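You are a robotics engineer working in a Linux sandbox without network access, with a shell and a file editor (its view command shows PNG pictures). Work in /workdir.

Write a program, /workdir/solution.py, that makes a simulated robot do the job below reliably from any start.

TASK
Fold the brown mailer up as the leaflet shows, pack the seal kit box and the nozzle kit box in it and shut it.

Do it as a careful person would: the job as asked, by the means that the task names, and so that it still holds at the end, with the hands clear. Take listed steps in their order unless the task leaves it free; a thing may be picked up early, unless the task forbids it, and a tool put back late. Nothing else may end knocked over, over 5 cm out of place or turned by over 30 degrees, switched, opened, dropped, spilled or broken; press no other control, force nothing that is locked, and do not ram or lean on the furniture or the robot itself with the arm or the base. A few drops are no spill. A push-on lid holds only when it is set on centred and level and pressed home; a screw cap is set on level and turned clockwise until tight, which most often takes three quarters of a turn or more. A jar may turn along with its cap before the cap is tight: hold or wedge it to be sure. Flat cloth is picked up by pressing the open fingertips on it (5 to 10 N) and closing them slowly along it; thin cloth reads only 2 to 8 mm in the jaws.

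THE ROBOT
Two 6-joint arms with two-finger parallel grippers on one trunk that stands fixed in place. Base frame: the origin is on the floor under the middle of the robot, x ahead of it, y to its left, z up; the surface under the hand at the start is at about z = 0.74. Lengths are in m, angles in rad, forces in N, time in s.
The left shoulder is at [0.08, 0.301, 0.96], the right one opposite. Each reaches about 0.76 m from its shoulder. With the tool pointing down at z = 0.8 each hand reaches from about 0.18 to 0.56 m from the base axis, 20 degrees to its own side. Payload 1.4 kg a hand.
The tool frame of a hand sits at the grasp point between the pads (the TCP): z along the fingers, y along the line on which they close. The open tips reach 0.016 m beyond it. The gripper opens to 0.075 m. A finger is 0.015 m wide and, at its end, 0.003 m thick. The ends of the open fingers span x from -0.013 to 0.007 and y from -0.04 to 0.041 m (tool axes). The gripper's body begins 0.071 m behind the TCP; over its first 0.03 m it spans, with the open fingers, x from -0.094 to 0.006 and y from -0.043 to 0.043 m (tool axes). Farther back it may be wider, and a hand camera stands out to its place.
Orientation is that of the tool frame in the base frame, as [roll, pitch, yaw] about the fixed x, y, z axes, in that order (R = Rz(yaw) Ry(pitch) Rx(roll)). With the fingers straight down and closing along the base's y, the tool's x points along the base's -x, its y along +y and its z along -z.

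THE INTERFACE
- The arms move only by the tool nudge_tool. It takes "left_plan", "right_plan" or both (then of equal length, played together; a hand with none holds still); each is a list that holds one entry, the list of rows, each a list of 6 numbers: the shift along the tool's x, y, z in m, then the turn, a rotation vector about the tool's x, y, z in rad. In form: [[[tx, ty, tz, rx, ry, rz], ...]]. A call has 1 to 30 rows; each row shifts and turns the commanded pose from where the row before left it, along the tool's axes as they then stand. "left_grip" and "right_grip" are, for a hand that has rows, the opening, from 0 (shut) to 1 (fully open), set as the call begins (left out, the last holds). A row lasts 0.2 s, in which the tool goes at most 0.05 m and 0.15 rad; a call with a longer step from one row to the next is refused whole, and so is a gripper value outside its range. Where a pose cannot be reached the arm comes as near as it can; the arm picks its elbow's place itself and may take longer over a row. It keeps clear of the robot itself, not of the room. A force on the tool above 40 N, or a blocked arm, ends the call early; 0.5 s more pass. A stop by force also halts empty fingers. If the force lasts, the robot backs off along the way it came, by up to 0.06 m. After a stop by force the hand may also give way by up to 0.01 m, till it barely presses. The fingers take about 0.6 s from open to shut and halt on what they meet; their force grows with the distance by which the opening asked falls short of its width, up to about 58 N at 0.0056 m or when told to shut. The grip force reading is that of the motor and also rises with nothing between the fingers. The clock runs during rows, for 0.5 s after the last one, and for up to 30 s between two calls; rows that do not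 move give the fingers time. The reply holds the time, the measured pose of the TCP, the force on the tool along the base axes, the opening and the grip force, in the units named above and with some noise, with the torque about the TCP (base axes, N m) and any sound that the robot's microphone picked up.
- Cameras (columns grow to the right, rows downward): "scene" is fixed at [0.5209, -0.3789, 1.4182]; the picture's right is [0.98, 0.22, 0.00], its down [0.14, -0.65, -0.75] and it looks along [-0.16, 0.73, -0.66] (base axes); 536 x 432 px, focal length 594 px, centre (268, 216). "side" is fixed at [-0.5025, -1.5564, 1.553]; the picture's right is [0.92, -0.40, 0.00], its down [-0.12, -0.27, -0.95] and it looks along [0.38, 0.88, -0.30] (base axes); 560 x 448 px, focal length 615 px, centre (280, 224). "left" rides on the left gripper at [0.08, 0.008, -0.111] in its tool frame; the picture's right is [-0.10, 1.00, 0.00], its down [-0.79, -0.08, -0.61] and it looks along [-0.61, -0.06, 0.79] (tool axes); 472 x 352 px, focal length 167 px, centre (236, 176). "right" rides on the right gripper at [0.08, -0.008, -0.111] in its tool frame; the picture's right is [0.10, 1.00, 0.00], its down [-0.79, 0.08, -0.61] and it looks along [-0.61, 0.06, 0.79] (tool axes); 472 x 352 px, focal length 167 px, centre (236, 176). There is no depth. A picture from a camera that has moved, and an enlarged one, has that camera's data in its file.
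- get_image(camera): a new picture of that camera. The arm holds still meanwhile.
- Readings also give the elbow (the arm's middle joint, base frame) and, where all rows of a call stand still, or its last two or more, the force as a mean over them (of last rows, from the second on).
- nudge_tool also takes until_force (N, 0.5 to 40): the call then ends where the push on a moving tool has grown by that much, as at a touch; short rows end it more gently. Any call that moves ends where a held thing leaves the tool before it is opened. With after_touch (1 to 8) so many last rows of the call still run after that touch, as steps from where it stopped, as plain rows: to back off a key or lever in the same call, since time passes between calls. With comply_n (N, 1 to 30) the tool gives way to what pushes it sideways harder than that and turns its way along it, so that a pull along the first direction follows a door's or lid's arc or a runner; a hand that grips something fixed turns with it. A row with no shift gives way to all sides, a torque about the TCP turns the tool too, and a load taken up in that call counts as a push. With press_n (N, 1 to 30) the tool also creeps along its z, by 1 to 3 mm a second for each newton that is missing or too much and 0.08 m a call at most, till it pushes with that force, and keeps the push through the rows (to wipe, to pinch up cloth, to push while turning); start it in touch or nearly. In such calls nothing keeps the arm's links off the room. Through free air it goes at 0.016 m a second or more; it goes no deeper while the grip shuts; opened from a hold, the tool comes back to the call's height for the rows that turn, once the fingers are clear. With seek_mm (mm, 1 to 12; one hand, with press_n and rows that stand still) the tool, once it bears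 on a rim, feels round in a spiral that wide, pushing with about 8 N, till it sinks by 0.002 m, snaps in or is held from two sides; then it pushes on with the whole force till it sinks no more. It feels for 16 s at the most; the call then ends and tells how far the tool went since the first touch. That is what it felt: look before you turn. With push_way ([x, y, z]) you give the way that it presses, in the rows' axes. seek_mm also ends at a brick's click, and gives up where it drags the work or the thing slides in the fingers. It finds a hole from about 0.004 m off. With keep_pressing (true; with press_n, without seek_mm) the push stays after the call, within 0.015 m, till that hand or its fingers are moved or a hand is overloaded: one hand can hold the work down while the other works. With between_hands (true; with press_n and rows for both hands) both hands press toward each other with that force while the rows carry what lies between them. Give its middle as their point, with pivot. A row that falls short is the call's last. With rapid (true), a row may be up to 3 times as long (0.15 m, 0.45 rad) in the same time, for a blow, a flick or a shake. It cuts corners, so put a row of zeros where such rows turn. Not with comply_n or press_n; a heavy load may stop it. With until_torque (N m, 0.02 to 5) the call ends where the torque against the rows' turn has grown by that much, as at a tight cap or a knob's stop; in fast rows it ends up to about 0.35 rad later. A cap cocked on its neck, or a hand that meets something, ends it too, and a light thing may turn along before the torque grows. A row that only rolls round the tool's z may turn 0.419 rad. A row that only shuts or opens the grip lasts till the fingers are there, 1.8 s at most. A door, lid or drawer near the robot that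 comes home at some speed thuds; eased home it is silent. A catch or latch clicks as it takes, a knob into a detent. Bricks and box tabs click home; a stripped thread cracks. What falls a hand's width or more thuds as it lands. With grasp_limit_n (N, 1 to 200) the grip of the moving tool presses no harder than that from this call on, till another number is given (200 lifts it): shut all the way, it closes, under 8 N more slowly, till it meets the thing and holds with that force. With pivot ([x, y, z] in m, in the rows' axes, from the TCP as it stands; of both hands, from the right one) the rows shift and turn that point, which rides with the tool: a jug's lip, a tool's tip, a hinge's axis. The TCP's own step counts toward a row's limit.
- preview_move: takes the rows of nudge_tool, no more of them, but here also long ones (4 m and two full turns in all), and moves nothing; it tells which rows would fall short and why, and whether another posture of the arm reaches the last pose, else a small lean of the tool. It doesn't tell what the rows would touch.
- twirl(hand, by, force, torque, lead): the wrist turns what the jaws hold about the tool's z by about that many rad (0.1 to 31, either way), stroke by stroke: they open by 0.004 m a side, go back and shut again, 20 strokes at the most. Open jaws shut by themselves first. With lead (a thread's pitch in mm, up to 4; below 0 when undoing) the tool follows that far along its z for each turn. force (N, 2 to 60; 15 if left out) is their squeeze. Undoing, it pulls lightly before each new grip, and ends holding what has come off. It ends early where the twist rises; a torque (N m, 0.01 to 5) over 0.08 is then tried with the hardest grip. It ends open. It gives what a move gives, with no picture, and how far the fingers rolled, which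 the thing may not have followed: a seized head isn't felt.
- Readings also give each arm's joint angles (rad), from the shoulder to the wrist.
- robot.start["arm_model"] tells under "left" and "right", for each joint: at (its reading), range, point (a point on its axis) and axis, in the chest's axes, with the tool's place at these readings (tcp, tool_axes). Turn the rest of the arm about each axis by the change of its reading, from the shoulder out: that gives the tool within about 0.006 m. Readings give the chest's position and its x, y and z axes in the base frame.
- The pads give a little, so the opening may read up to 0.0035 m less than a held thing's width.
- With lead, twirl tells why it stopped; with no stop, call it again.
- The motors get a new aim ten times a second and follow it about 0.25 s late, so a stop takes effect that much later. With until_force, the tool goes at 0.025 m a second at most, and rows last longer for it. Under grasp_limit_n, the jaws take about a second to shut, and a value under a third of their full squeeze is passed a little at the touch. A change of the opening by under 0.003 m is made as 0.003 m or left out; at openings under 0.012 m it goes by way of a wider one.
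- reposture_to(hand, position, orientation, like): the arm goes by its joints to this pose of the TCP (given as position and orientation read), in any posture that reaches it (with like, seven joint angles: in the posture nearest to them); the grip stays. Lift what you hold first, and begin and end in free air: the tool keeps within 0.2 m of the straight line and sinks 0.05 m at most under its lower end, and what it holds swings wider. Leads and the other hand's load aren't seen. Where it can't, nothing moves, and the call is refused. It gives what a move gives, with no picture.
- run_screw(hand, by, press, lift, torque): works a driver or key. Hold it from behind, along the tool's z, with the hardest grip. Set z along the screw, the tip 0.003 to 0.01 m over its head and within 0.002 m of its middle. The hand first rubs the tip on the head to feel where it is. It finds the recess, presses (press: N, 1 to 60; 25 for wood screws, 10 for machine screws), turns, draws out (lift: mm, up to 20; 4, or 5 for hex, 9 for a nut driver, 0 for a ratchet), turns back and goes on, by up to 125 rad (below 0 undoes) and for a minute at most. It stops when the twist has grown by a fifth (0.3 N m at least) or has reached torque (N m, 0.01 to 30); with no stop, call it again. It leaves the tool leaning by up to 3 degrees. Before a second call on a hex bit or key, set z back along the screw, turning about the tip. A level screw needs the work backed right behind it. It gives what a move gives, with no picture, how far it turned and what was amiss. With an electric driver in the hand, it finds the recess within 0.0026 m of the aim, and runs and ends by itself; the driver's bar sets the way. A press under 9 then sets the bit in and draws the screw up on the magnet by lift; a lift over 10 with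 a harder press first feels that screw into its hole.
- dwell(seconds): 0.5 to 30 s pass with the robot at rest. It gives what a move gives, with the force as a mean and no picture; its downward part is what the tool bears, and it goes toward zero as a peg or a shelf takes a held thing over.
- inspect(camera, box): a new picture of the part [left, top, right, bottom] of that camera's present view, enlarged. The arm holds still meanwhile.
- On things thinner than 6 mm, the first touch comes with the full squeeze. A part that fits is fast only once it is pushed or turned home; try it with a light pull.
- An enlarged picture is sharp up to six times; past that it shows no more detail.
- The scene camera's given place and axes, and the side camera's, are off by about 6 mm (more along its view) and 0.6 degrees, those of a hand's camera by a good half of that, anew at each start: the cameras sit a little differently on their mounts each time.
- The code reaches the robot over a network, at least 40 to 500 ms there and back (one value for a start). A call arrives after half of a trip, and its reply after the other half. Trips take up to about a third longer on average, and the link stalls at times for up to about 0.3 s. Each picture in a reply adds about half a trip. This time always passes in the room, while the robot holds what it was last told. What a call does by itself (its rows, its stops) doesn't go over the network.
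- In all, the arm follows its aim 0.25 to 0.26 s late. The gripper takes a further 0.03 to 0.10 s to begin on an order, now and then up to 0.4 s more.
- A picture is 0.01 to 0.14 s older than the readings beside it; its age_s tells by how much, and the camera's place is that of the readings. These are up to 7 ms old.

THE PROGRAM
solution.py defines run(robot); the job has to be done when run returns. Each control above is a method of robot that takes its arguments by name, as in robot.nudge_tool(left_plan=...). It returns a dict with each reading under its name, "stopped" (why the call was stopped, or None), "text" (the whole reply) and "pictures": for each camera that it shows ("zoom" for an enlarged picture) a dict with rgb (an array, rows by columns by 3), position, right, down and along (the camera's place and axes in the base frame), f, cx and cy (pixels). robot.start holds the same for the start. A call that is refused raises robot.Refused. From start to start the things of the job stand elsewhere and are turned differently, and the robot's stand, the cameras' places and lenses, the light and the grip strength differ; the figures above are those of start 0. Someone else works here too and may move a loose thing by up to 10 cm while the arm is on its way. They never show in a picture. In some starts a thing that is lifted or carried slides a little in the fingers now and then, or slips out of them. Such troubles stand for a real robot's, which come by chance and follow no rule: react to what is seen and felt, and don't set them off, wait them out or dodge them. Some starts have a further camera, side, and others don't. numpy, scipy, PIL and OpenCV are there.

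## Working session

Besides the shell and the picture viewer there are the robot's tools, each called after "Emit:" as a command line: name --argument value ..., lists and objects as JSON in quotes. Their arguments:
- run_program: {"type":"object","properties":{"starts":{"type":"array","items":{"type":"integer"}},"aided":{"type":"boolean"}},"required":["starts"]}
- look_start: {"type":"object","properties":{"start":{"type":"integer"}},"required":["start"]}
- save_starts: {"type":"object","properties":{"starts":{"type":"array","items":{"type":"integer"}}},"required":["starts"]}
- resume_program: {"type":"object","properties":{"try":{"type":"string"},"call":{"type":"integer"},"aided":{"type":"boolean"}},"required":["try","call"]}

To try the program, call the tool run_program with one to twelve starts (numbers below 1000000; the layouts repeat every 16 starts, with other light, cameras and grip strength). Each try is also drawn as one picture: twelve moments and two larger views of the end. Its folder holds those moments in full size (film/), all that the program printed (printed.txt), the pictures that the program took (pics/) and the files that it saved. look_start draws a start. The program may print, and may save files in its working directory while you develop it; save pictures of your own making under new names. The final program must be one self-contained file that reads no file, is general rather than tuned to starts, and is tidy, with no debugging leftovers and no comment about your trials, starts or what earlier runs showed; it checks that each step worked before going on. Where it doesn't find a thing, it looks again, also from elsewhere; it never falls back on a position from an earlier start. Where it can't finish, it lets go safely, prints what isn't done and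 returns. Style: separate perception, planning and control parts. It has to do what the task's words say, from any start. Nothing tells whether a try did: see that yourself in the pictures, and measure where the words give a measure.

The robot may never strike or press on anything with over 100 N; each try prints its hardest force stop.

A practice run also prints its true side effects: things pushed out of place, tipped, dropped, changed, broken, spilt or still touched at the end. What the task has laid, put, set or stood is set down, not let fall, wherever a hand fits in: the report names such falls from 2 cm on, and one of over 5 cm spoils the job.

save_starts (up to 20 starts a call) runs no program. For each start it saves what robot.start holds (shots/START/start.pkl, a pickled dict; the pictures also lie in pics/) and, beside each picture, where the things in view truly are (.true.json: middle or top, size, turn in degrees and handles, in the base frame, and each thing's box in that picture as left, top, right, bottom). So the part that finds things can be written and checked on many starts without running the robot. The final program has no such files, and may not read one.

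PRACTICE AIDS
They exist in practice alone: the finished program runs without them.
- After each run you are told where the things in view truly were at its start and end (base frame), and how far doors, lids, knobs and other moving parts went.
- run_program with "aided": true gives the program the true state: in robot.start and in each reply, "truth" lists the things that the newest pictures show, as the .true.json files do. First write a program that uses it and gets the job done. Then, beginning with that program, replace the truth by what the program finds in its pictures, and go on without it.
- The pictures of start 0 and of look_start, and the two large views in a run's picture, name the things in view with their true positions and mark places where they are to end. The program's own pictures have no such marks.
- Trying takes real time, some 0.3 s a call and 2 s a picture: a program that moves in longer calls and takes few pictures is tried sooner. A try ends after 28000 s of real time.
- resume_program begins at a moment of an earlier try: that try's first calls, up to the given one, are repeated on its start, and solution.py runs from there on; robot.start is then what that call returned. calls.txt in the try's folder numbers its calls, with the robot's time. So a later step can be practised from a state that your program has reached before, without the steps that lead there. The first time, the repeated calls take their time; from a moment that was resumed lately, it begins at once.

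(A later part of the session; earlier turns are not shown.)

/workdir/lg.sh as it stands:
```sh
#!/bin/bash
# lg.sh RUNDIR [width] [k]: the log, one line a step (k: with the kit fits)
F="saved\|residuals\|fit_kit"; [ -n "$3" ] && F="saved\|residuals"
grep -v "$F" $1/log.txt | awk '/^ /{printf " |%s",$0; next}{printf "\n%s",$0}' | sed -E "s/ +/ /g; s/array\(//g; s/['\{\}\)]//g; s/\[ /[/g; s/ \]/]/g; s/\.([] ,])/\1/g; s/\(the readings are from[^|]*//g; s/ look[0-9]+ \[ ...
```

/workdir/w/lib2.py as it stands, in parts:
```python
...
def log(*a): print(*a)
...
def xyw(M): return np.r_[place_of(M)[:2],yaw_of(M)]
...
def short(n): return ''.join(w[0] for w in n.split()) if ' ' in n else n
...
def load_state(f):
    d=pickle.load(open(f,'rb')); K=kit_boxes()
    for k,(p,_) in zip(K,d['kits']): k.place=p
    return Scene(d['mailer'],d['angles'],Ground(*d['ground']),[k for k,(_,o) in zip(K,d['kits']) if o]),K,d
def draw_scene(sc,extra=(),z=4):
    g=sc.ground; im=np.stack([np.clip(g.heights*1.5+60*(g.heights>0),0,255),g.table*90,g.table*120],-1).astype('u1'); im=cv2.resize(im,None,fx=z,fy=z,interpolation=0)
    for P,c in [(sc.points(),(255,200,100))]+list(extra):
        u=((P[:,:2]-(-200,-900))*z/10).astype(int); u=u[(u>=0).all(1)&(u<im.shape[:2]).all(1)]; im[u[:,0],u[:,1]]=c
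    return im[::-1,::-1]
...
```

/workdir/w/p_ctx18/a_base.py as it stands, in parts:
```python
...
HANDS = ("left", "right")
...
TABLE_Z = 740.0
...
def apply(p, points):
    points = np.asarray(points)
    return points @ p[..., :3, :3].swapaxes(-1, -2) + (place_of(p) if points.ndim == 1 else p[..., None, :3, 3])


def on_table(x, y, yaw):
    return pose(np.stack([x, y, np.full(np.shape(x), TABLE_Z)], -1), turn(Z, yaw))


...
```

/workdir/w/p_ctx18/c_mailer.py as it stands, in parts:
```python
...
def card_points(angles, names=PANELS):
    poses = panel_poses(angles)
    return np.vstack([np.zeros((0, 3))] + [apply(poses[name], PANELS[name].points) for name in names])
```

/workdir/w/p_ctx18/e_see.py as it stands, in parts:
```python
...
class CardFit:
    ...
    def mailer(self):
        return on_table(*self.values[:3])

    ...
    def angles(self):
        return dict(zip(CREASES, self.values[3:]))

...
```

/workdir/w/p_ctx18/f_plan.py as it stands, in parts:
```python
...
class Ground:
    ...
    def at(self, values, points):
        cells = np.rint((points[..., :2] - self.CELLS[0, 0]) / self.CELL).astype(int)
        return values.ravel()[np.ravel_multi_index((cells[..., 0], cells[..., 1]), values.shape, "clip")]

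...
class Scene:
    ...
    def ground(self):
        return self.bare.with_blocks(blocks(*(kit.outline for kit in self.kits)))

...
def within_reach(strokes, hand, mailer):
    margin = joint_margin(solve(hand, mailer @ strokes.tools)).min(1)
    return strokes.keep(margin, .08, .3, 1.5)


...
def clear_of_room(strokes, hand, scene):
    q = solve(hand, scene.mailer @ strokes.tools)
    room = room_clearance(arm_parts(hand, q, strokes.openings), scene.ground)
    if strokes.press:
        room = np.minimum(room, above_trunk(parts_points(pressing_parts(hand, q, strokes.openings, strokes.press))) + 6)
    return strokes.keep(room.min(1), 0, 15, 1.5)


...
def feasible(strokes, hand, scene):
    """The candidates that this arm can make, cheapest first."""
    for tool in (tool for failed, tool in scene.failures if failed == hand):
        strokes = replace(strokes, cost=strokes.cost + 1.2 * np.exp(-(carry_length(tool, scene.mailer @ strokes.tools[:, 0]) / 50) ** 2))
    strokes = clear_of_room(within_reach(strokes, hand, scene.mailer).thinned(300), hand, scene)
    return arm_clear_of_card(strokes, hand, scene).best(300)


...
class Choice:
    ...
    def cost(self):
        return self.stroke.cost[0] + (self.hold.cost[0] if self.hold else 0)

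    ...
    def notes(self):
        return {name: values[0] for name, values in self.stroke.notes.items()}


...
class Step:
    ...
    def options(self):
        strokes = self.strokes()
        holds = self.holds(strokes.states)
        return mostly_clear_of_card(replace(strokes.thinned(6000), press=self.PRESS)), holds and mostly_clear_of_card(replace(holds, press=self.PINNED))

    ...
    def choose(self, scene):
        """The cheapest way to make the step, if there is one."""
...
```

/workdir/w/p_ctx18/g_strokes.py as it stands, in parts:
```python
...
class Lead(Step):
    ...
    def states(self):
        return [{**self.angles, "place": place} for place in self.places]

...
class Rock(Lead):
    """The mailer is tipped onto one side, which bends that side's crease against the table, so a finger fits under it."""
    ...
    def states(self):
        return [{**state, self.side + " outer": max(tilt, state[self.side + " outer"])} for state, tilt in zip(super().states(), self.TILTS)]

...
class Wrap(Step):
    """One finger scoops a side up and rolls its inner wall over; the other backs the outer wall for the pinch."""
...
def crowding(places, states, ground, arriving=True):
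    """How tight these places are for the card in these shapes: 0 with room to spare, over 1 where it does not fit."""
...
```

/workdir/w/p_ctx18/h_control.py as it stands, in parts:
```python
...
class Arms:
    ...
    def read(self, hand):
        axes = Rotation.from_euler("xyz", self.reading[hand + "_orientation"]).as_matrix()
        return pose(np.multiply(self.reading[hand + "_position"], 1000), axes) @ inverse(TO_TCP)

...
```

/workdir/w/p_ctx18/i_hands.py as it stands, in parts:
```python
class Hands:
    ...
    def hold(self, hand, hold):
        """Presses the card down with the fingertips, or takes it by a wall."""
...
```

View /workdir/w/a.png

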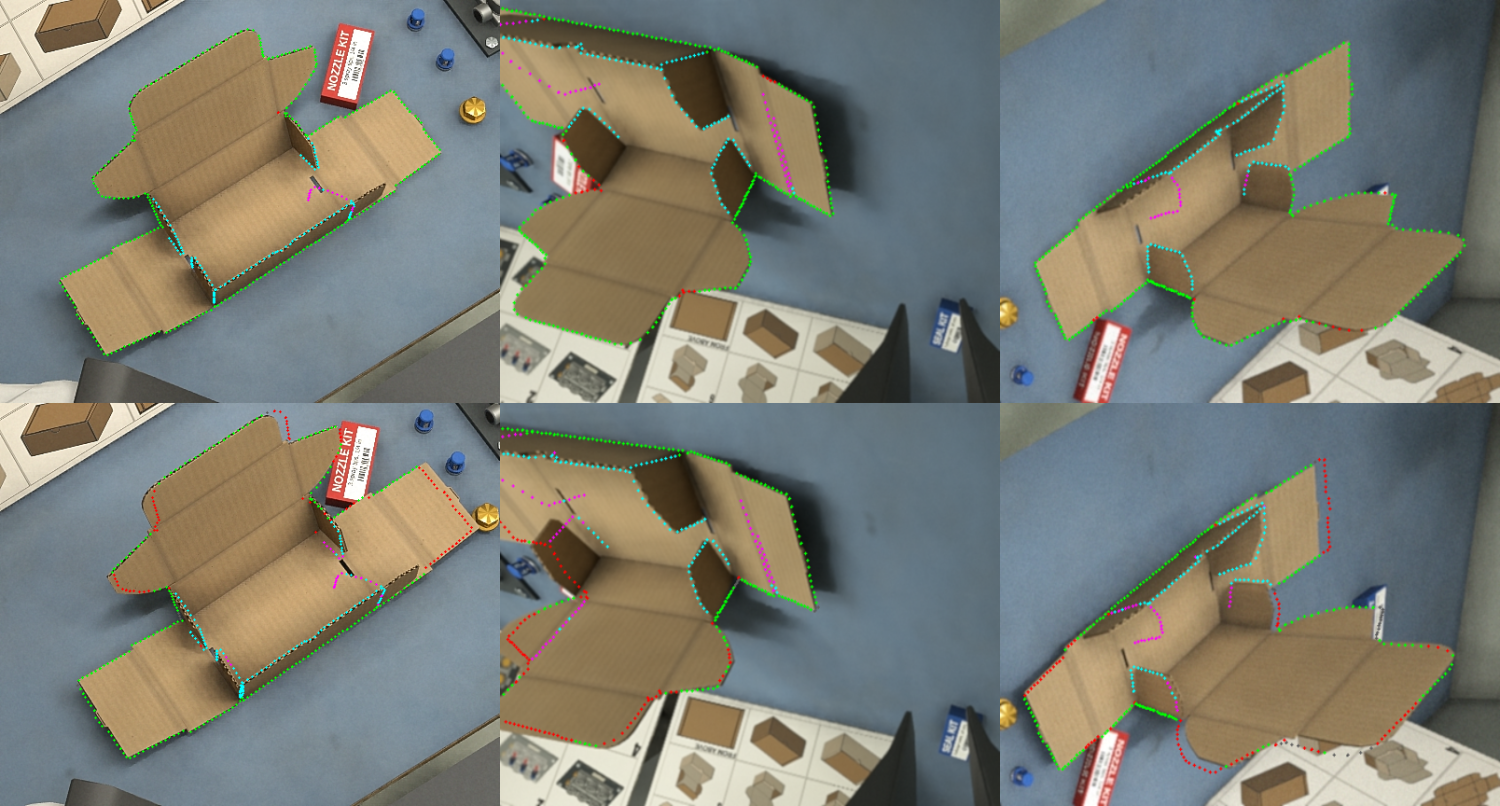

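```bash
cd /workdir && cat > w/t1.py <<'E'
exec(open('/workdir/w/lib2.py').read())
scene,kits,d=load_state('runs/091_start68/10.st')
print(xyw(scene.mailer))
r=Rock("right",angles=dict(scene.angles))
st=r.options[0].states
print(crowding(scene.mailer[None],st[1::2],scene.ground,False),crowding(scene.mailer[None],st[1::2],scene.ground))
for s in st[2:7]:
    P=apply(scene.mailer,card_points(s)); P=P[P[:,2]>TABLE_Z+45]
    c=P[:,2]-scene.ground.at(scene.ground.tops,P); print(c.min(),P[c.argmin()])
for k,t in d['dev']['things'].items(): print(k,t['centre'],t.get('size'),t.get('yaw'))
E
python3 w/t1.py; python3 - <<'E'
import glob,re
rows=[]
for f in sorted(glob.glob('/workdir/runs/0[89]*_start*/log.txt')):
    L=open(f).read().split('\n')
    for i,l in enumerate(L):
        if l.startswith('STEP raising') and 'side wall' in l:
            blk=' '.join(x.strip() for x in L[i+1:i+5] if 'part' in x or 'look' in x)
            m=re.search(r'dM=\[([^\]]*)\]',blk); o=re.findall(r'[lr]o=\d+',blk)
            print(f.split('/')[3],l[17:].replace('side wall',''),m and m[1],o)
E
```

```text
[382.53 208.91 -86.6 ]
[0.] [1.33]
90.20664592593971 [470.18  89.9  835.21]
58.38480748314237 [468.29  79.63 818.38]
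41.54706225020459 [465.96  78.18 801.55]
28.852852374374834 [466.7   65.84 788.85]
26.51477077503739 [463.99  77.95 786.51]
seal kit box [0.584, 0.561, 0.75] [0.085, 0.048, 0.02] 178.0
nozzle kit box [0.491, 0.018, 0.75] [0.095, 0.042, 0.02] -45.0
port cap[ 0.4 -0.3] [0.372, -0.321, 0.751] [0.03, 0.03, 0.022] -90.0
port cap[ 0.4 -0.4] [0.372, -0.383, 0.751] [0.03, 0.03, 0.022] -90.0
outlet valve[ 0.4 -0.4] [0.44, -0.373, 0.753] [0.02, 0.02, 0.026] -90.0
port cap[ 0.4 -0.2] [0.372, -0.197, 0.751] [0.03, 0.03, 0.022] -90.0
outlet valve[ 0.5 -0.4] [0.5, -0.373, 0.753] [0.02, 0.02, 0.026] -65.0
port cap[ 0.4 -0.1] [0.372, -0.073, 0.751] [0.03, 0.03, 0.022] -90.0
outlet valve[ 0.6 -0.4] [0.56, -0.373, 0.753] [0.02, 0.02, 0.026] -40.0
inlet valve[ 0.4 -0.1] [0.44, -0.083, 0.753] [0.02, 0.02, 0.026] -90.0
inlet valve[ 0.5 -0.1] [0.5, -0.083, 0.753] [0.02, 0.02, 0.026] -65.0
inlet valve[ 0.6 -0.1] [0.56, -0.083, 0.753] [0.02, 0.02, 0.026] -40.0
080_start32 left  left 0.3 x=28.0 flip=-1.0 pitch=15.0 -0.6 -0.1 -0.5 ['lo=24']
080_start32 right  left 0.5 x=28.0 flip=-1.0 pitch=-15.0  1.4  0.5 -0.2 ['ro=21']
080_start33 left  left 0.1 x=-28.0 flip=-1.0 pitch=0.0 -1.   4.6  0.1 ['lo=23']
080_start33 right  right 0.1 x=28.0 flip=1.0 pitch=0.0 -2.9  3.1 -0.  ['ro=20']
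080_start35 left  left 0.1 x=-28.0 flip=-1.0 pitch=0.0 None []
080_start35 right  right 0.1 x=28.0 flip=1.0 pitch=0.0 None []
080_start36 left  left 0.1 x=-28.0 flip=1.0 pitch=0.0 0.1 1.5 0.2 ['lo=25']
080_start36 right  left 0.3 x=28.0 flip=-1.0 pitch=-15.0 -0.7 -1.   1.7 ['ro=22']
080_start38 left  right 0.8 x=-28.0 flip=1.0 pitch=-30.0 -2.7 -2.7 -0.6 ['lo=23']
080_start38 right  right 0.1 x=-28.0 flip=1.0 pitch=0.0 -0.9 -1.2 -0.6 ['ro=21']
080_start40 left  left 0.1 x=-28.0 flip=-1.0 pitch=0.0  0.7  3.9 -0.3 ['lo=25']
080_start40 right  right 0.1 x=28.0 flip=1.0 pitch=0.0 -0.6  1.9 -0.1 ['ro=21']
080_start41 left  left 0.2 x=-28.0 flip=-1.0 pitch=0.0 0.  0.7 0.1 ['lo=23']
080_start41 right  right 0.1 x=28.0 flip=1.0 pitch=0.0 -1.4 -1.4 -0.4 ['ro=21']
080_start43 left  left 0.3 x=-28.0 flip=-1.0 pitch=-15.0  2.9  2.7 -0.2 ['lo=23']
080_start43 right  right 0.1 x=-28.0 flip=1.0 pitch=0.0 -1.7 -3.2 -0.9 ['ro=21']
080_start46 left  left 0.1 x=-28.0 flip=-1.0 pitch=0.0  1.9 15.   1.  ['lo=6']
080_start46 left  left 0.2 x=-28.0 flip=-1.0 pitch=0.0 -0.5  1.5  0.2 ['lo=22']
080_start46 right  right 0.1 x=28.0 flip=1.0 pitch=0.0 -0.3  2.3  0.5 ['ro=22']
087_start48 left  left 0.1 x=28.0 flip=-1.0 pitch=0.0 -0.   1.5 -0.2 ['lo=23']
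087_start48 right  left 0.8 x=28.0 flip=-1.0 pitch=-30.0  1.9  2.2 -0.1 ['ro=21']
087_start49 left  left 0.1 x=-28.0 flip=-1.0 pitch=0.0 -1.3  2.6  0.1 ['lo=23']
087_start49 right  right 0.1 x=28.0 flip=1.0 pitch=0.0 -2.   1.3  0.6 ['ro=21']
087_start50 left  left 0.1 x=28.0 flip=-1.0 pitch=0.0  1.6  0.3 -0.3 ['lo=23']
087_start50 right  left 0.8 x=28.0 flip=-1.0 pitch=-30.0  2.7  0.8 -0.2 ['ro=23']
087_start51 left  left 0.1 x=-28.0 flip=-1.0 pitch=0.0 -0.8  1.4  0.2 ['lo=23']
087_start51 right  right 0.1 x=28.0 flip=1.0 pitch=0.0 -0.5  2.7  0.  ['ro=22']
087_start52 left  left 0.1 x=-28.0 flip=1.0 pitch=0.0 -0.3  2.5  0.2 ['lo=26']
087_start52 right  left 0.3 x=28.0 flip=-1.0 pitch=-15.0 -0.2  1.7  0.3 ['ro=22']
087_start54 left  right 0.8 x=-28.0 flip=1.0 pitch=-30.0 -2.5 -3.3 -0.4 ['lo=23']
087_start54 right  right 0.1 x=-28.0 flip=1.0 pitch=0.0 -0.1 -2.6 -0.5 ['ro=20']
087_start55 left  left 0.3 x=-28.0 flip=-1.0 pitch=-15.0 0.7 2.6 0.3 ['lo=23']
087_start55 right  right 0.1 x=-28.0 flip=1.0 pitch=0.0 -0.1  0.6 -0.2 ['ro=21']
087_start58 left  left 0.1 x=-28.0 flip=-1.0 pitch=0.0  1.2  1.9 -0.3 ['lo=22']
087_start58 right  right 0.3 x=28.0 flip=1.0 pitch=-15.0 -5.1  3.8  0.1 ['ro=22']
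087_start60 left  left 0.1 x=-28.0 flip=-1.0 pitch=0.0 1.9 2.8 0.3 ['lo=22']
087_start60 right  right 0.1 x=28.0 flip=1.0 pitch=0.0 -1.1 -0.7  0.5 ['ro=23']
087_start61 left  left 0.1 x=-28.0 flip=-1.0 pitch=0.0 0.4 3.9 0.3 ['lo=23']
087_start61 right  right 0.1 x=28.0 flip=1.0 pitch=0.0 -1.3  0.8 -0.2 ['ro=23']
087_start62 left  left 0.1 x=-28.0 flip=-1.0 pitch=0.0 0.3 0.9 0.2 ['lo=23']
087_start62 right  right 0.1 x=28.0 flip=1.0 pitch=0.0 -1.2  1.1  0.  ['ro=22']
087_start63 left  left 0.3 x=-28.0 flip=1.0 pitch=0.0  0.8  2.3 -0.  ['lo=22']
087_start63 right  right 0.1 x=28.0 flip=1.0 pitch=0.0 -1.   3.8 -1.1 ['ro=22']
091_start64 left  left 0.1 x=-28.0 flip=-1.0 pitch=0.0  0.7  0.7 -0.2 ['lo=22']
091_start64 right  left 0.8 x=28.0 flip=-1.0 pitch=-30.0  2.4  1.9 -0.4 ['ro=21']
091_start65 left  left 0.5 x=28.0 flip=-1.0 pitch=-15.0 2.7 2.8 0.2 ['lo=22']
091_start65 right  right 0.1 x=28.0 flip=1.0 pitch=0.0 -1.5  1.6  0.3 ['ro=23']
091_start66 left  left 0.1 x=28.0 flip=-1.0 pitch=0.0  0.2 -0.6  0.7 ['lo=23']
091_start66 right  left 1.0 x=28.0 flip=-1.0 pitch=-30.0 6.1 4.8 0.1 ['lo=21', 'ro=9']
091_start67 left  left 0.1 x=-28.0 flip=-1.0 pitch=0.0 -0.2  1.9  0.3 ['lo=23']
091_start67 right  right 0.1 x=28.0 flip=1.0 pitch=0.0  0.1  1.9 -0.1 ['ro=22']
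091_start68 left  left 0.1 x=-28.0 flip=1.0 pitch=0.0  0.8  3.3 -0.5 ['lo=24']
091_start68 right  left 0.8 x=-28.0 flip=-1.0 pitch=-30.0 34.7  6.   1.8 ['lo=20', 'ro=6']
091_start70 left  right 0.8 x=-28.0 flip=1.0 pitch=-30.0 -3.2  1.1 -0.  ['lo=22']
091_start70 right  right 0.1 x=-28.0 flip=1.0 pitch=0.0  1.4  0.1 -0.9 ['ro=23']
091_start72 left  left 0.1 x=-28.0 flip=-1.0 pitch=0.0  2.   3.3 -0.3 ['lo=22']
091_start72 right  right 0.1 x=28.0 flip=1.0 pitch=0.0 -1.7  0.8 -0.  ['ro=22']
091_start73 left  left 0.3 x=-28.0 flip=-1.0 pitch=-15.0  0.9  1.6 -0.1 ['lo=24']
091_start73 right  right 0.1 x=-28.0 flip=1.0 pitch=0.0 -0.5  2.7  0.1 ['ro=22']
091_start75 left  left 0.3 x=-28.0 flip=-1.0 pitch=-15.0  3.6 -0.2  0.1 ['lo=21']
091_start75 right  right 0.1 x=28.0 flip=1.0 pitch=0.0 -2.1 -0.  -0.1 ['ro=21']
091_start77 left  left 0.3 x=-28.0 flip=-1.0 pitch=-15.0  3.1  3.7 -0.2 ['lo=22']
091_start77 right  right 0.3 x=28.0 flip=1.0 pitch=-15.0 -2.8  1.4 -0.1 ['ro=20']
091_start79 left  left 0.4 x=-28.0 flip=-1.0 pitch=-15.0  1.3  2.9 -0.1 ['lo=22']
091_start79 right  right 0.1 x=28.0 flip=1.0 pitch=0.0 0.  1.4 0.2 ['ro=23']
```

```bash
cd /workdir && cat > w/t1.py <<'E'
exec(open('/workdir/w/lib2.py').read())
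import time
scene,kits,d=load_state('runs/091_start73/14.st')
print(xyw(scene.mailer),{short(k):round(v) for k,v in scene.angles.items()})
r=Wrap("right",angles=dict(scene.angles))
s,h=r.options
print(len(s),np.sort(s.cost)[[0,5,20,50]],len(h),np.sort(h.cost)[:5])
for p in [(380,-80,-90),(420,-40,-80),(425,-37,-80),(400,-40,-80),(400,-40,-90),(400,0,-80),(420,0,-90),(380,0,-80),(420,-60,-80),(400,-60,-70)]:
    sc=replace(scene,mailer=on_table(*p)); c=r.choose(sc)
    print(p,crowding(sc.mailer[None],s.states[1::2],sc.ground), c and (c.hand,c.stroke.cost[0],c.hold.cost[0],c.notes),[len(feasible(s,hh,sc)) for hh in HANDS],[len(feasible(h,hh,sc)) for hh in HANDS])
E
python3 w/t1.py; for d in runs/087_start* runs/091_start*; do ./lg.sh $d 100 | grep "STEP rolling" | sed "s/^STEP rolling in the/$(basename $d | sed s/_start/_/)/; s/|.*//" | tr '\n' ';' | sed 's/side wall//g; s/flip=[^ ]*//g'; echo; done
```

```text
[410.13 -67.3  -75.19] {'front': 88, 'back': 89, 'lid': 2, 'tuck': 0, 'lfe': 90, 'lbe': 90, 'lw': 1, 'lo': 90, 'lt': 90, 'li': 90, 'rfe': 95, 'rbe': 95, 'rw': 0, 'ro': 22, 'rt': -1, 'ri': 1}
087_48 left  left 5.8 y=-12.0  pitch=-25.0 steep=1.0 ;087_48 right  right 6.2 y=-6.0  pitch=-30.0 steep=0.0 ;
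087_49 left  left 5.0 y=-12.0  pitch=-25.0 steep=0.0 ;087_49 right  right 4.8 y=-6.0  pitch=-30.0 steep=0.0 ;
087_50 left  left 7.5 y=12.0  pitch=-35.0 steep=1.0 ;
087_51 left  left 3.6 y=-12.0  pitch=-25.0 steep=0.0 ;087_51 right  right 4.1 y=-12.0  pitch=-25.0 steep=0.0 ;
087_52 left  left 3.7 y=-12.0  pitch=-25.0 steep=0.0 ;087_52 right  right 6.9 y=0.0  pitch=-35.0 steep=0.0;087_52 right  right 8.3 y=9.0  pitch=-40.0 steep=1.0 ;
087_54 left  left 4.4 y=-18.0  pitch=-25.0 steep=0.0 ;087_54 right  right 6.6 y=-6.0  pitch=-30.0 steep=1.0 ;
087_55 left  left 4.2 y=-12.0  pitch=-25.0 steep=0.0 ;087_55 right  right 5.6 y=-6.0  pitch=-30.0 steep=0.0 ;
087_58 left  left 4.7 y=-12.0  pitch=-25.0 steep=0.0 ;087_58 right  right 5.4 y=-6.0  pitch=-30.0 steep=0.0 ;
087_60 left  left 5.9 y=-12.0  pitch=-25.0 steep=0.0 ;087_60 right  right 5.2 y=-6.0  pitch=-30.0 steep=0.0 ;
087_61 left  left 3.9 y=-9.0  pitch=-25.0 steep=0.0 ;087_61 right  right 6.2 y=-6.0  pitch=-30.0 steep=0.0;087_61 right  right 5.4 y=-3.0  pitch=-30.0 steep=0.0 ;
087_62 left  left 3.6 y=-18.0  pitch=-20.0 steep=0.0 ;087_62 right  right 4.0 y=-12.0  pitch=-25.0 steep=0.0 ;

091_64 left  left 5.7 y=-12.0  pitch=-25.0 steep=0.0 ;091_64 right  right 6.8 y=-12.0  pitch=-25.0 steep=1.0 ;
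091_65 left  left 4.9 y=-12.0  pitch=-25.0 steep=0.0 ;091_65 right  right 4.6 y=-12.0  pitch=-25.0 steep=0.0 ;
091_66 left  left 6.8 y=-6.0  pitch=-30.0 steep=1.0 ;091_66 right  right 6.9 y=-3.0  pitch=-30.0 steep=1.0 ;
091_67 left  left 4.3 y=-12.0  pitch=-25.0 steep=0.0 ;091_67 right  right 5.0 y=-12.0  pitch=-25.0 steep=0.0 ;


091_70 left  left 3.1 y=-12.0  pitch=-25.0 steep=0.0 ;091_70 right  right 7.0 y=-6.0  pitch=-30.0 steep=1.0 ;
091_72 left  left 5.2 y=-12.0  pitch=-25.0 steep=0.0 ;091_72 right  right 6.6 y=-6.0  pitch=-30.0 steep=0.0 ;
091_73 left  left 7.0 y=-12.0  pitch=-25.0 steep=1.0 ;
091_75 left  left 4.3 y=-12.0  pitch=-25.0 steep=0.0 ;091_75 right  right 5.8 y=-6.0  pitch=-30.0 steep=0.0 ;
091_77 left  left 4.9 y=-12.0  pitch=-25.0 steep=0.0 ;091_77 right  right 5.2 y=-6.0  pitch=-30.0 steep=0.0 ;
091_79 left  left 3.4 y=-15.0  pitch=-25.0 steep=0.0 ;091_79 right  right 6.1 y=-6.0  pitch=-30.0 steep=0.0 ;Traceback (most recent call last):
  File "/workdir/w/t1.py", line 7, in <module>
    print(len(s),np.sort(s.cost)[[0,5,20,50]],len(h),np.sort(h.cost)[:5])
                 ~~~~~~~~~~~~~~~^^^^^^^^^^^^^
IndexError: index 50 is out of bounds for axis 0 with size 22
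```

```bash
cd /workdir && cat > w/t1.py <<'E'
exec(open('/workdir/w/lib2.py').read())
import time
scene,kits,d=load_state('runs/091_start73/14.st')
r=Wrap("right",angles=dict(scene.angles))
s,h=r.options
print(len(s),len(h),np.sort(h.cost)[:5])
for i in np.argsort(s.cost): print(round(s.cost[i],1),{k:v[i] for k,v in s.notes.items()})
for p in [(380,-80,-90),(420,-40,-80),(425,-37,-80),(400,-40,-80),(400,-40,-90),(400,0,-80),(420,0,-90),(380,0,-80),(420,-60,-80),(400,-60,-70)]:
    sc=replace(scene,mailer=on_table(*p)); c=r.choose(sc)
    a=within_reach(s,'right',sc.mailer); b=clear_of_room(a,'right',sc); 
    print(p,crowding(sc.mailer[None],s.states[1::2],sc.ground), c and (c.hand,round(c.stroke.cost[0],1),round(c.hold.cost[0],1),c.notes),len(a),len(b),[len(feasible(s,hh,sc)) for hh in HANDS],[len(feasible(h,hh,sc)) for hh in HANDS])
draw_scene(scene) if 0 else None
import inspect; print(open('/workdir/w/lib2.py').read())
E
python3 w/t1.py
```

```text
22 24 [0.   0.   0.   0.07 0.11]
3.4 {'y': -12.0, 'flip': 1.0, 'pitch': -25.0, 'steep': 0.0}
4.0 {'y': -6.0, 'flip': 1.0, 'pitch': -30.0, 'steep': 0.0}
4.3 {'y': -3.0, 'flip': 1.0, 'pitch': -30.0, 'steep': 0.0}
4.4 {'y': -12.0, 'flip': 1.0, 'pitch': -25.0, 'steep': 1.0}
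4.6 {'y': -9.0, 'flip': 1.0, 'pitch': -25.0, 'steep': 0.0}
4.7 {'y': -21.0, 'flip': 1.0, 'pitch': -20.0, 'steep': 0.0}
4.7 {'y': 0.0, 'flip': 1.0, 'pitch': -30.0, 'steep': 0.0}
4.9 {'y': -18.0, 'flip': 1.0, 'pitch': -20.0, 'steep': 0.0}
5.0 {'y': 6.0, 'flip': 1.0, 'pitch': -35.0, 'steep': 0.0}
5.0 {'y': -6.0, 'flip': 1.0, 'pitch': -30.0, 'steep': 1.0}
5.0 {'y': 9.0, 'flip': 1.0, 'pitch': -35.0, 'steep': 0.0}
5.3 {'y': -3.0, 'flip': 1.0, 'pitch': -30.0, 'steep': 1.0}
5.6 {'y': -9.0, 'flip': 1.0, 'pitch': -25.0, 'steep': 1.0}
5.7 {'y': -21.0, 'flip': 1.0, 'pitch': -20.0, 'steep': 1.0}
5.7 {'y': 0.0, 'flip': 1.0, 'pitch': -30.0, 'steep': 1.0}
5.9 {'y': -18.0, 'flip': 1.0, 'pitch': -20.0, 'steep': 1.0}
6.0 {'y': 6.0, 'flip': 1.0, 'pitch': -35.0, 'steep': 1.0}
6.0 {'y': 9.0, 'flip': 1.0, 'pitch': -35.0, 'steep': 1.0}
6.7 {'y': 3.0, 'flip': 1.0, 'pitch': -30.0, 'steep': 0.0}
7.2 {'y': 12.0, 'flip': 1.0, 'pitch': -35.0, 'steep': 0.0}
7.7 {'y': 3.0, 'flip': 1.0, 'pitch': -30.0, 'steep': 1.0}
8.2 {'y': 12.0, 'flip': 1.0, 'pitch': -35.0, 'steep': 1.0}
(380, -80, -90) [0.] ('right', 3.4, 1.1, {'y': -12.0, 'flip': 1.0, 'pitch': -25.0, 'steep': 0.0}) 22 20 [0, 20] [16, 13]
(420, -40, -80) [0.] ('right', 3.5, 1.1, {'y': -12.0, 'flip': 1.0, 'pitch': -25.0, 'steep': 0.0}) 22 7 [0, 7] [16, 13]
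(425, -37, -80) [0.] ('right', 4.0, 1.1, {'y': -6.0, 'flip': 1.0, 'pitch': -30.0, 'steep': 0.0}) 22 2 [0, 2] [16, 13]
(400, -40, -80) [0.] ('right', 3.4, 1.1, {'y': -12.0, 'flip': 1.0, 'pitch': -25.0, 'steep': 0.0}) 22 11 [0, 11] [16, 13]
(400, -40, -90) [0.] ('right', 3.4, 1.1, {'y': -12.0, 'flip': 1.0, 'pitch': -25.0, 'steep': 0.0}) 22 22 [0, 22] [16, 13]
(400, 0, -80) [0.] ('right', 3.4, 1.1, {'y': -12.0, 'flip': 1.0, 'pitch': -25.0, 'steep': 0.0}) 22 18 [0, 18] [16, 13]
(420, 0, -90) [0.] ('right', 3.4, 1.1, {'y': -12.0, 'flip': 1.0, 'pitch': -25.0, 'steep': 0.0}) 22 22 [0, 22] [16, 12]
(380, 0, -80) [0.] ('right', 3.4, 1.1, {'y': -12.0, 'flip': 1.0, 'pitch': -25.0, 'steep': 0.0}) 22 22 [0, 22] [14, 11]
(420, -60, -80) [0.] ('right', 5.4, 1.1, {'y': -21.0, 'flip': 1.0, 'pitch': -20.0, 'steep': 0.0}) 22 1 [0, 1] [16, 13]
(400, -60, -70) [0.] None 12 0 [0, 0] [16, 14]
import glob,pickle,sys,json,time
exec(compile(''.join(open(f).read() for f in sorted(glob.glob('/workdir/p/[a-z]_*.py'))),'p_all','exec'))
sys.path.insert(0,'/workdir/w'); import truth
np.set_printoptions(precision=2,suppress=True,linewidth=200,legacy='1.25')
def log(*a): print(*a)
def start(k): return pickle.load(open(f'/workdir/shots/{k}/start.pkl','rb'))
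def true_pose(k,n='brown mailer'):
    t=truth.things(k%16).get(n) or truth.things(k%16+16)[n]; return on_table(t['centre'][0]*1000,t['centre'][1]*1000,t['yaw'])
def xyw(M): return np.r_[place_of(M)[:2],yaw_of(M)]
def montage(ims,n,name='a',size=1600,bgr=False):
    ims=[np.ascontiguousarray(i if bgr else i[...,::-1]).astype('u1') for i in ims]; h,w=ims[0].shape[:2]; ims=[cv2.resize(i,(w,h)) for i in ims]; ims+=[ims[0]*0]*(-len(ims)%n)
    im=np.vstack([np.hstack(ims[i:i+n]) for i in range(0,len(ims),n)]); k=min(1,size/max(im.shape[:2]))
    cv2.imwrite(f'/workdir/w/{name}.png',cv2.resize(im,None,fx=k,fy=k,interpolation=cv2.INTER_AREA))
def short(n): return ''.join(w[0] for w in n.split()) if ' ' in n else n
def detail(st,which):
    for k in which:
        out=[]
        for n,state in enumerate(st.states):
            T=st.tools[k,n]; parts=finger_parts(T,st.openings[k,n])+[(PALM,T)]
            d=min((float(sol.distance(pl,card_points(state,[p]))),p,'fFP'[i]) for p in PANELS for i,(sol,pl) in enumerate(parts) if i==2 or p not in st.held+st.touched)
            out.append(f'{d[0]:.0f}{d[2]}:{short(d[1])}')
        print({n:np.round(v[k],1).tolist() for n,v in st.notes.items() if v.ndim<3},' | '.join(out))
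def all_steps(K): return [Roll('front',63.1,(-60,-40,40,60),52),Roll('tuck',57,(-35,0,35),50),Hoist(),Crease('front'),Crease('back')]+[Ear(n+' ear') for n in('left back','right back','right front','left front')]+[Rock('left'),Rock('right'),Stand(),Wrap('left'),Seat('left'),Wrap('right'),Seat('right'),Pack(K[0],0),Pack(K[1],20),Wing('left wing'),Wing('right wing'),Tuck()]
def load_state(f):
    d=pickle.load(open(f,'rb')); K=kit_boxes()
    for k,(p,_) in zip(K,d['kits']): k.place=p
    return Scene(d['mailer'],d['angles'],Ground(*d['ground']),[k for k,(_,o) in zip(K,d['kits']) if o]),K,d
def draw_scene(sc,extra=(),z=4):
    g=sc.ground; im=np.stack([np.clip(g.heights*1.5+60*(g.heights>0),0,255),g.table*90,g.table*120],-1).astype('u1'); im=cv2.resize(im,None,fx=z,fy=z,interpolation=0)
    for P,c in [(sc.points(),(255,200,100))]+list(extra):
        u=((P[:,:2]-(-200,-900))*z/10).astype(int); u=u[(u>=0).all(1)&(u<im.shape[:2]).all(1)]; im[u[:,0],u[:,1]]=c
    return im[::-1,::-1]
def load_pic(f):
    p=json.load(open(f[:-3]+'json')); p['rgb']=cv2.imread(f)[...,::-1]; v=View(p,picture_pose(p)); v.rgb=p['rgb']; return v
def load_look(f):
    d=pickle.load(open(f,'rb')); V=[]
    for p,cam,spread,name in d['views']:
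        p={**p,'rgb':cv2.imdecode(p['rgb'],1)}; v=View(p,cam,spread[::3]); v.rgb,v.name=p['rgb'],name; V.append(v)
    return V,d
def overlay(fit):
    ims=[]; k=0
    for v,e in zip(fit.views,fit.all_edges):
        im=v.rgb.copy(); met=fit.met[k:k+len(e.which)]; k+=len(e.which)
        px=v.pixels(RIMS.placed(fit.poses(fit.values),e.which,e.lift),fit.cameras(fit.values)[len(ims)])
        for u,m,oc,s in zip(px,met,e.on_card,e.shown):
            if np.abs(u).max()<2000: cv2.circle(im,tuple(np.rint(u*8).astype(int)),8,((0,255,255) if oc else (0,255,0)) if m else ((255,0,255) if oc else (255,0,0)) if s else (90,90,90),-1,shift=3)
        ims.append(im)
    return ims
def ang(a,ref={},tol=2.5): return ' '.join(f'{short(k)}={v:.0f}' for k,v in a.items() if k!='place' and abs(v-ref.get(k,0))>tol)
```

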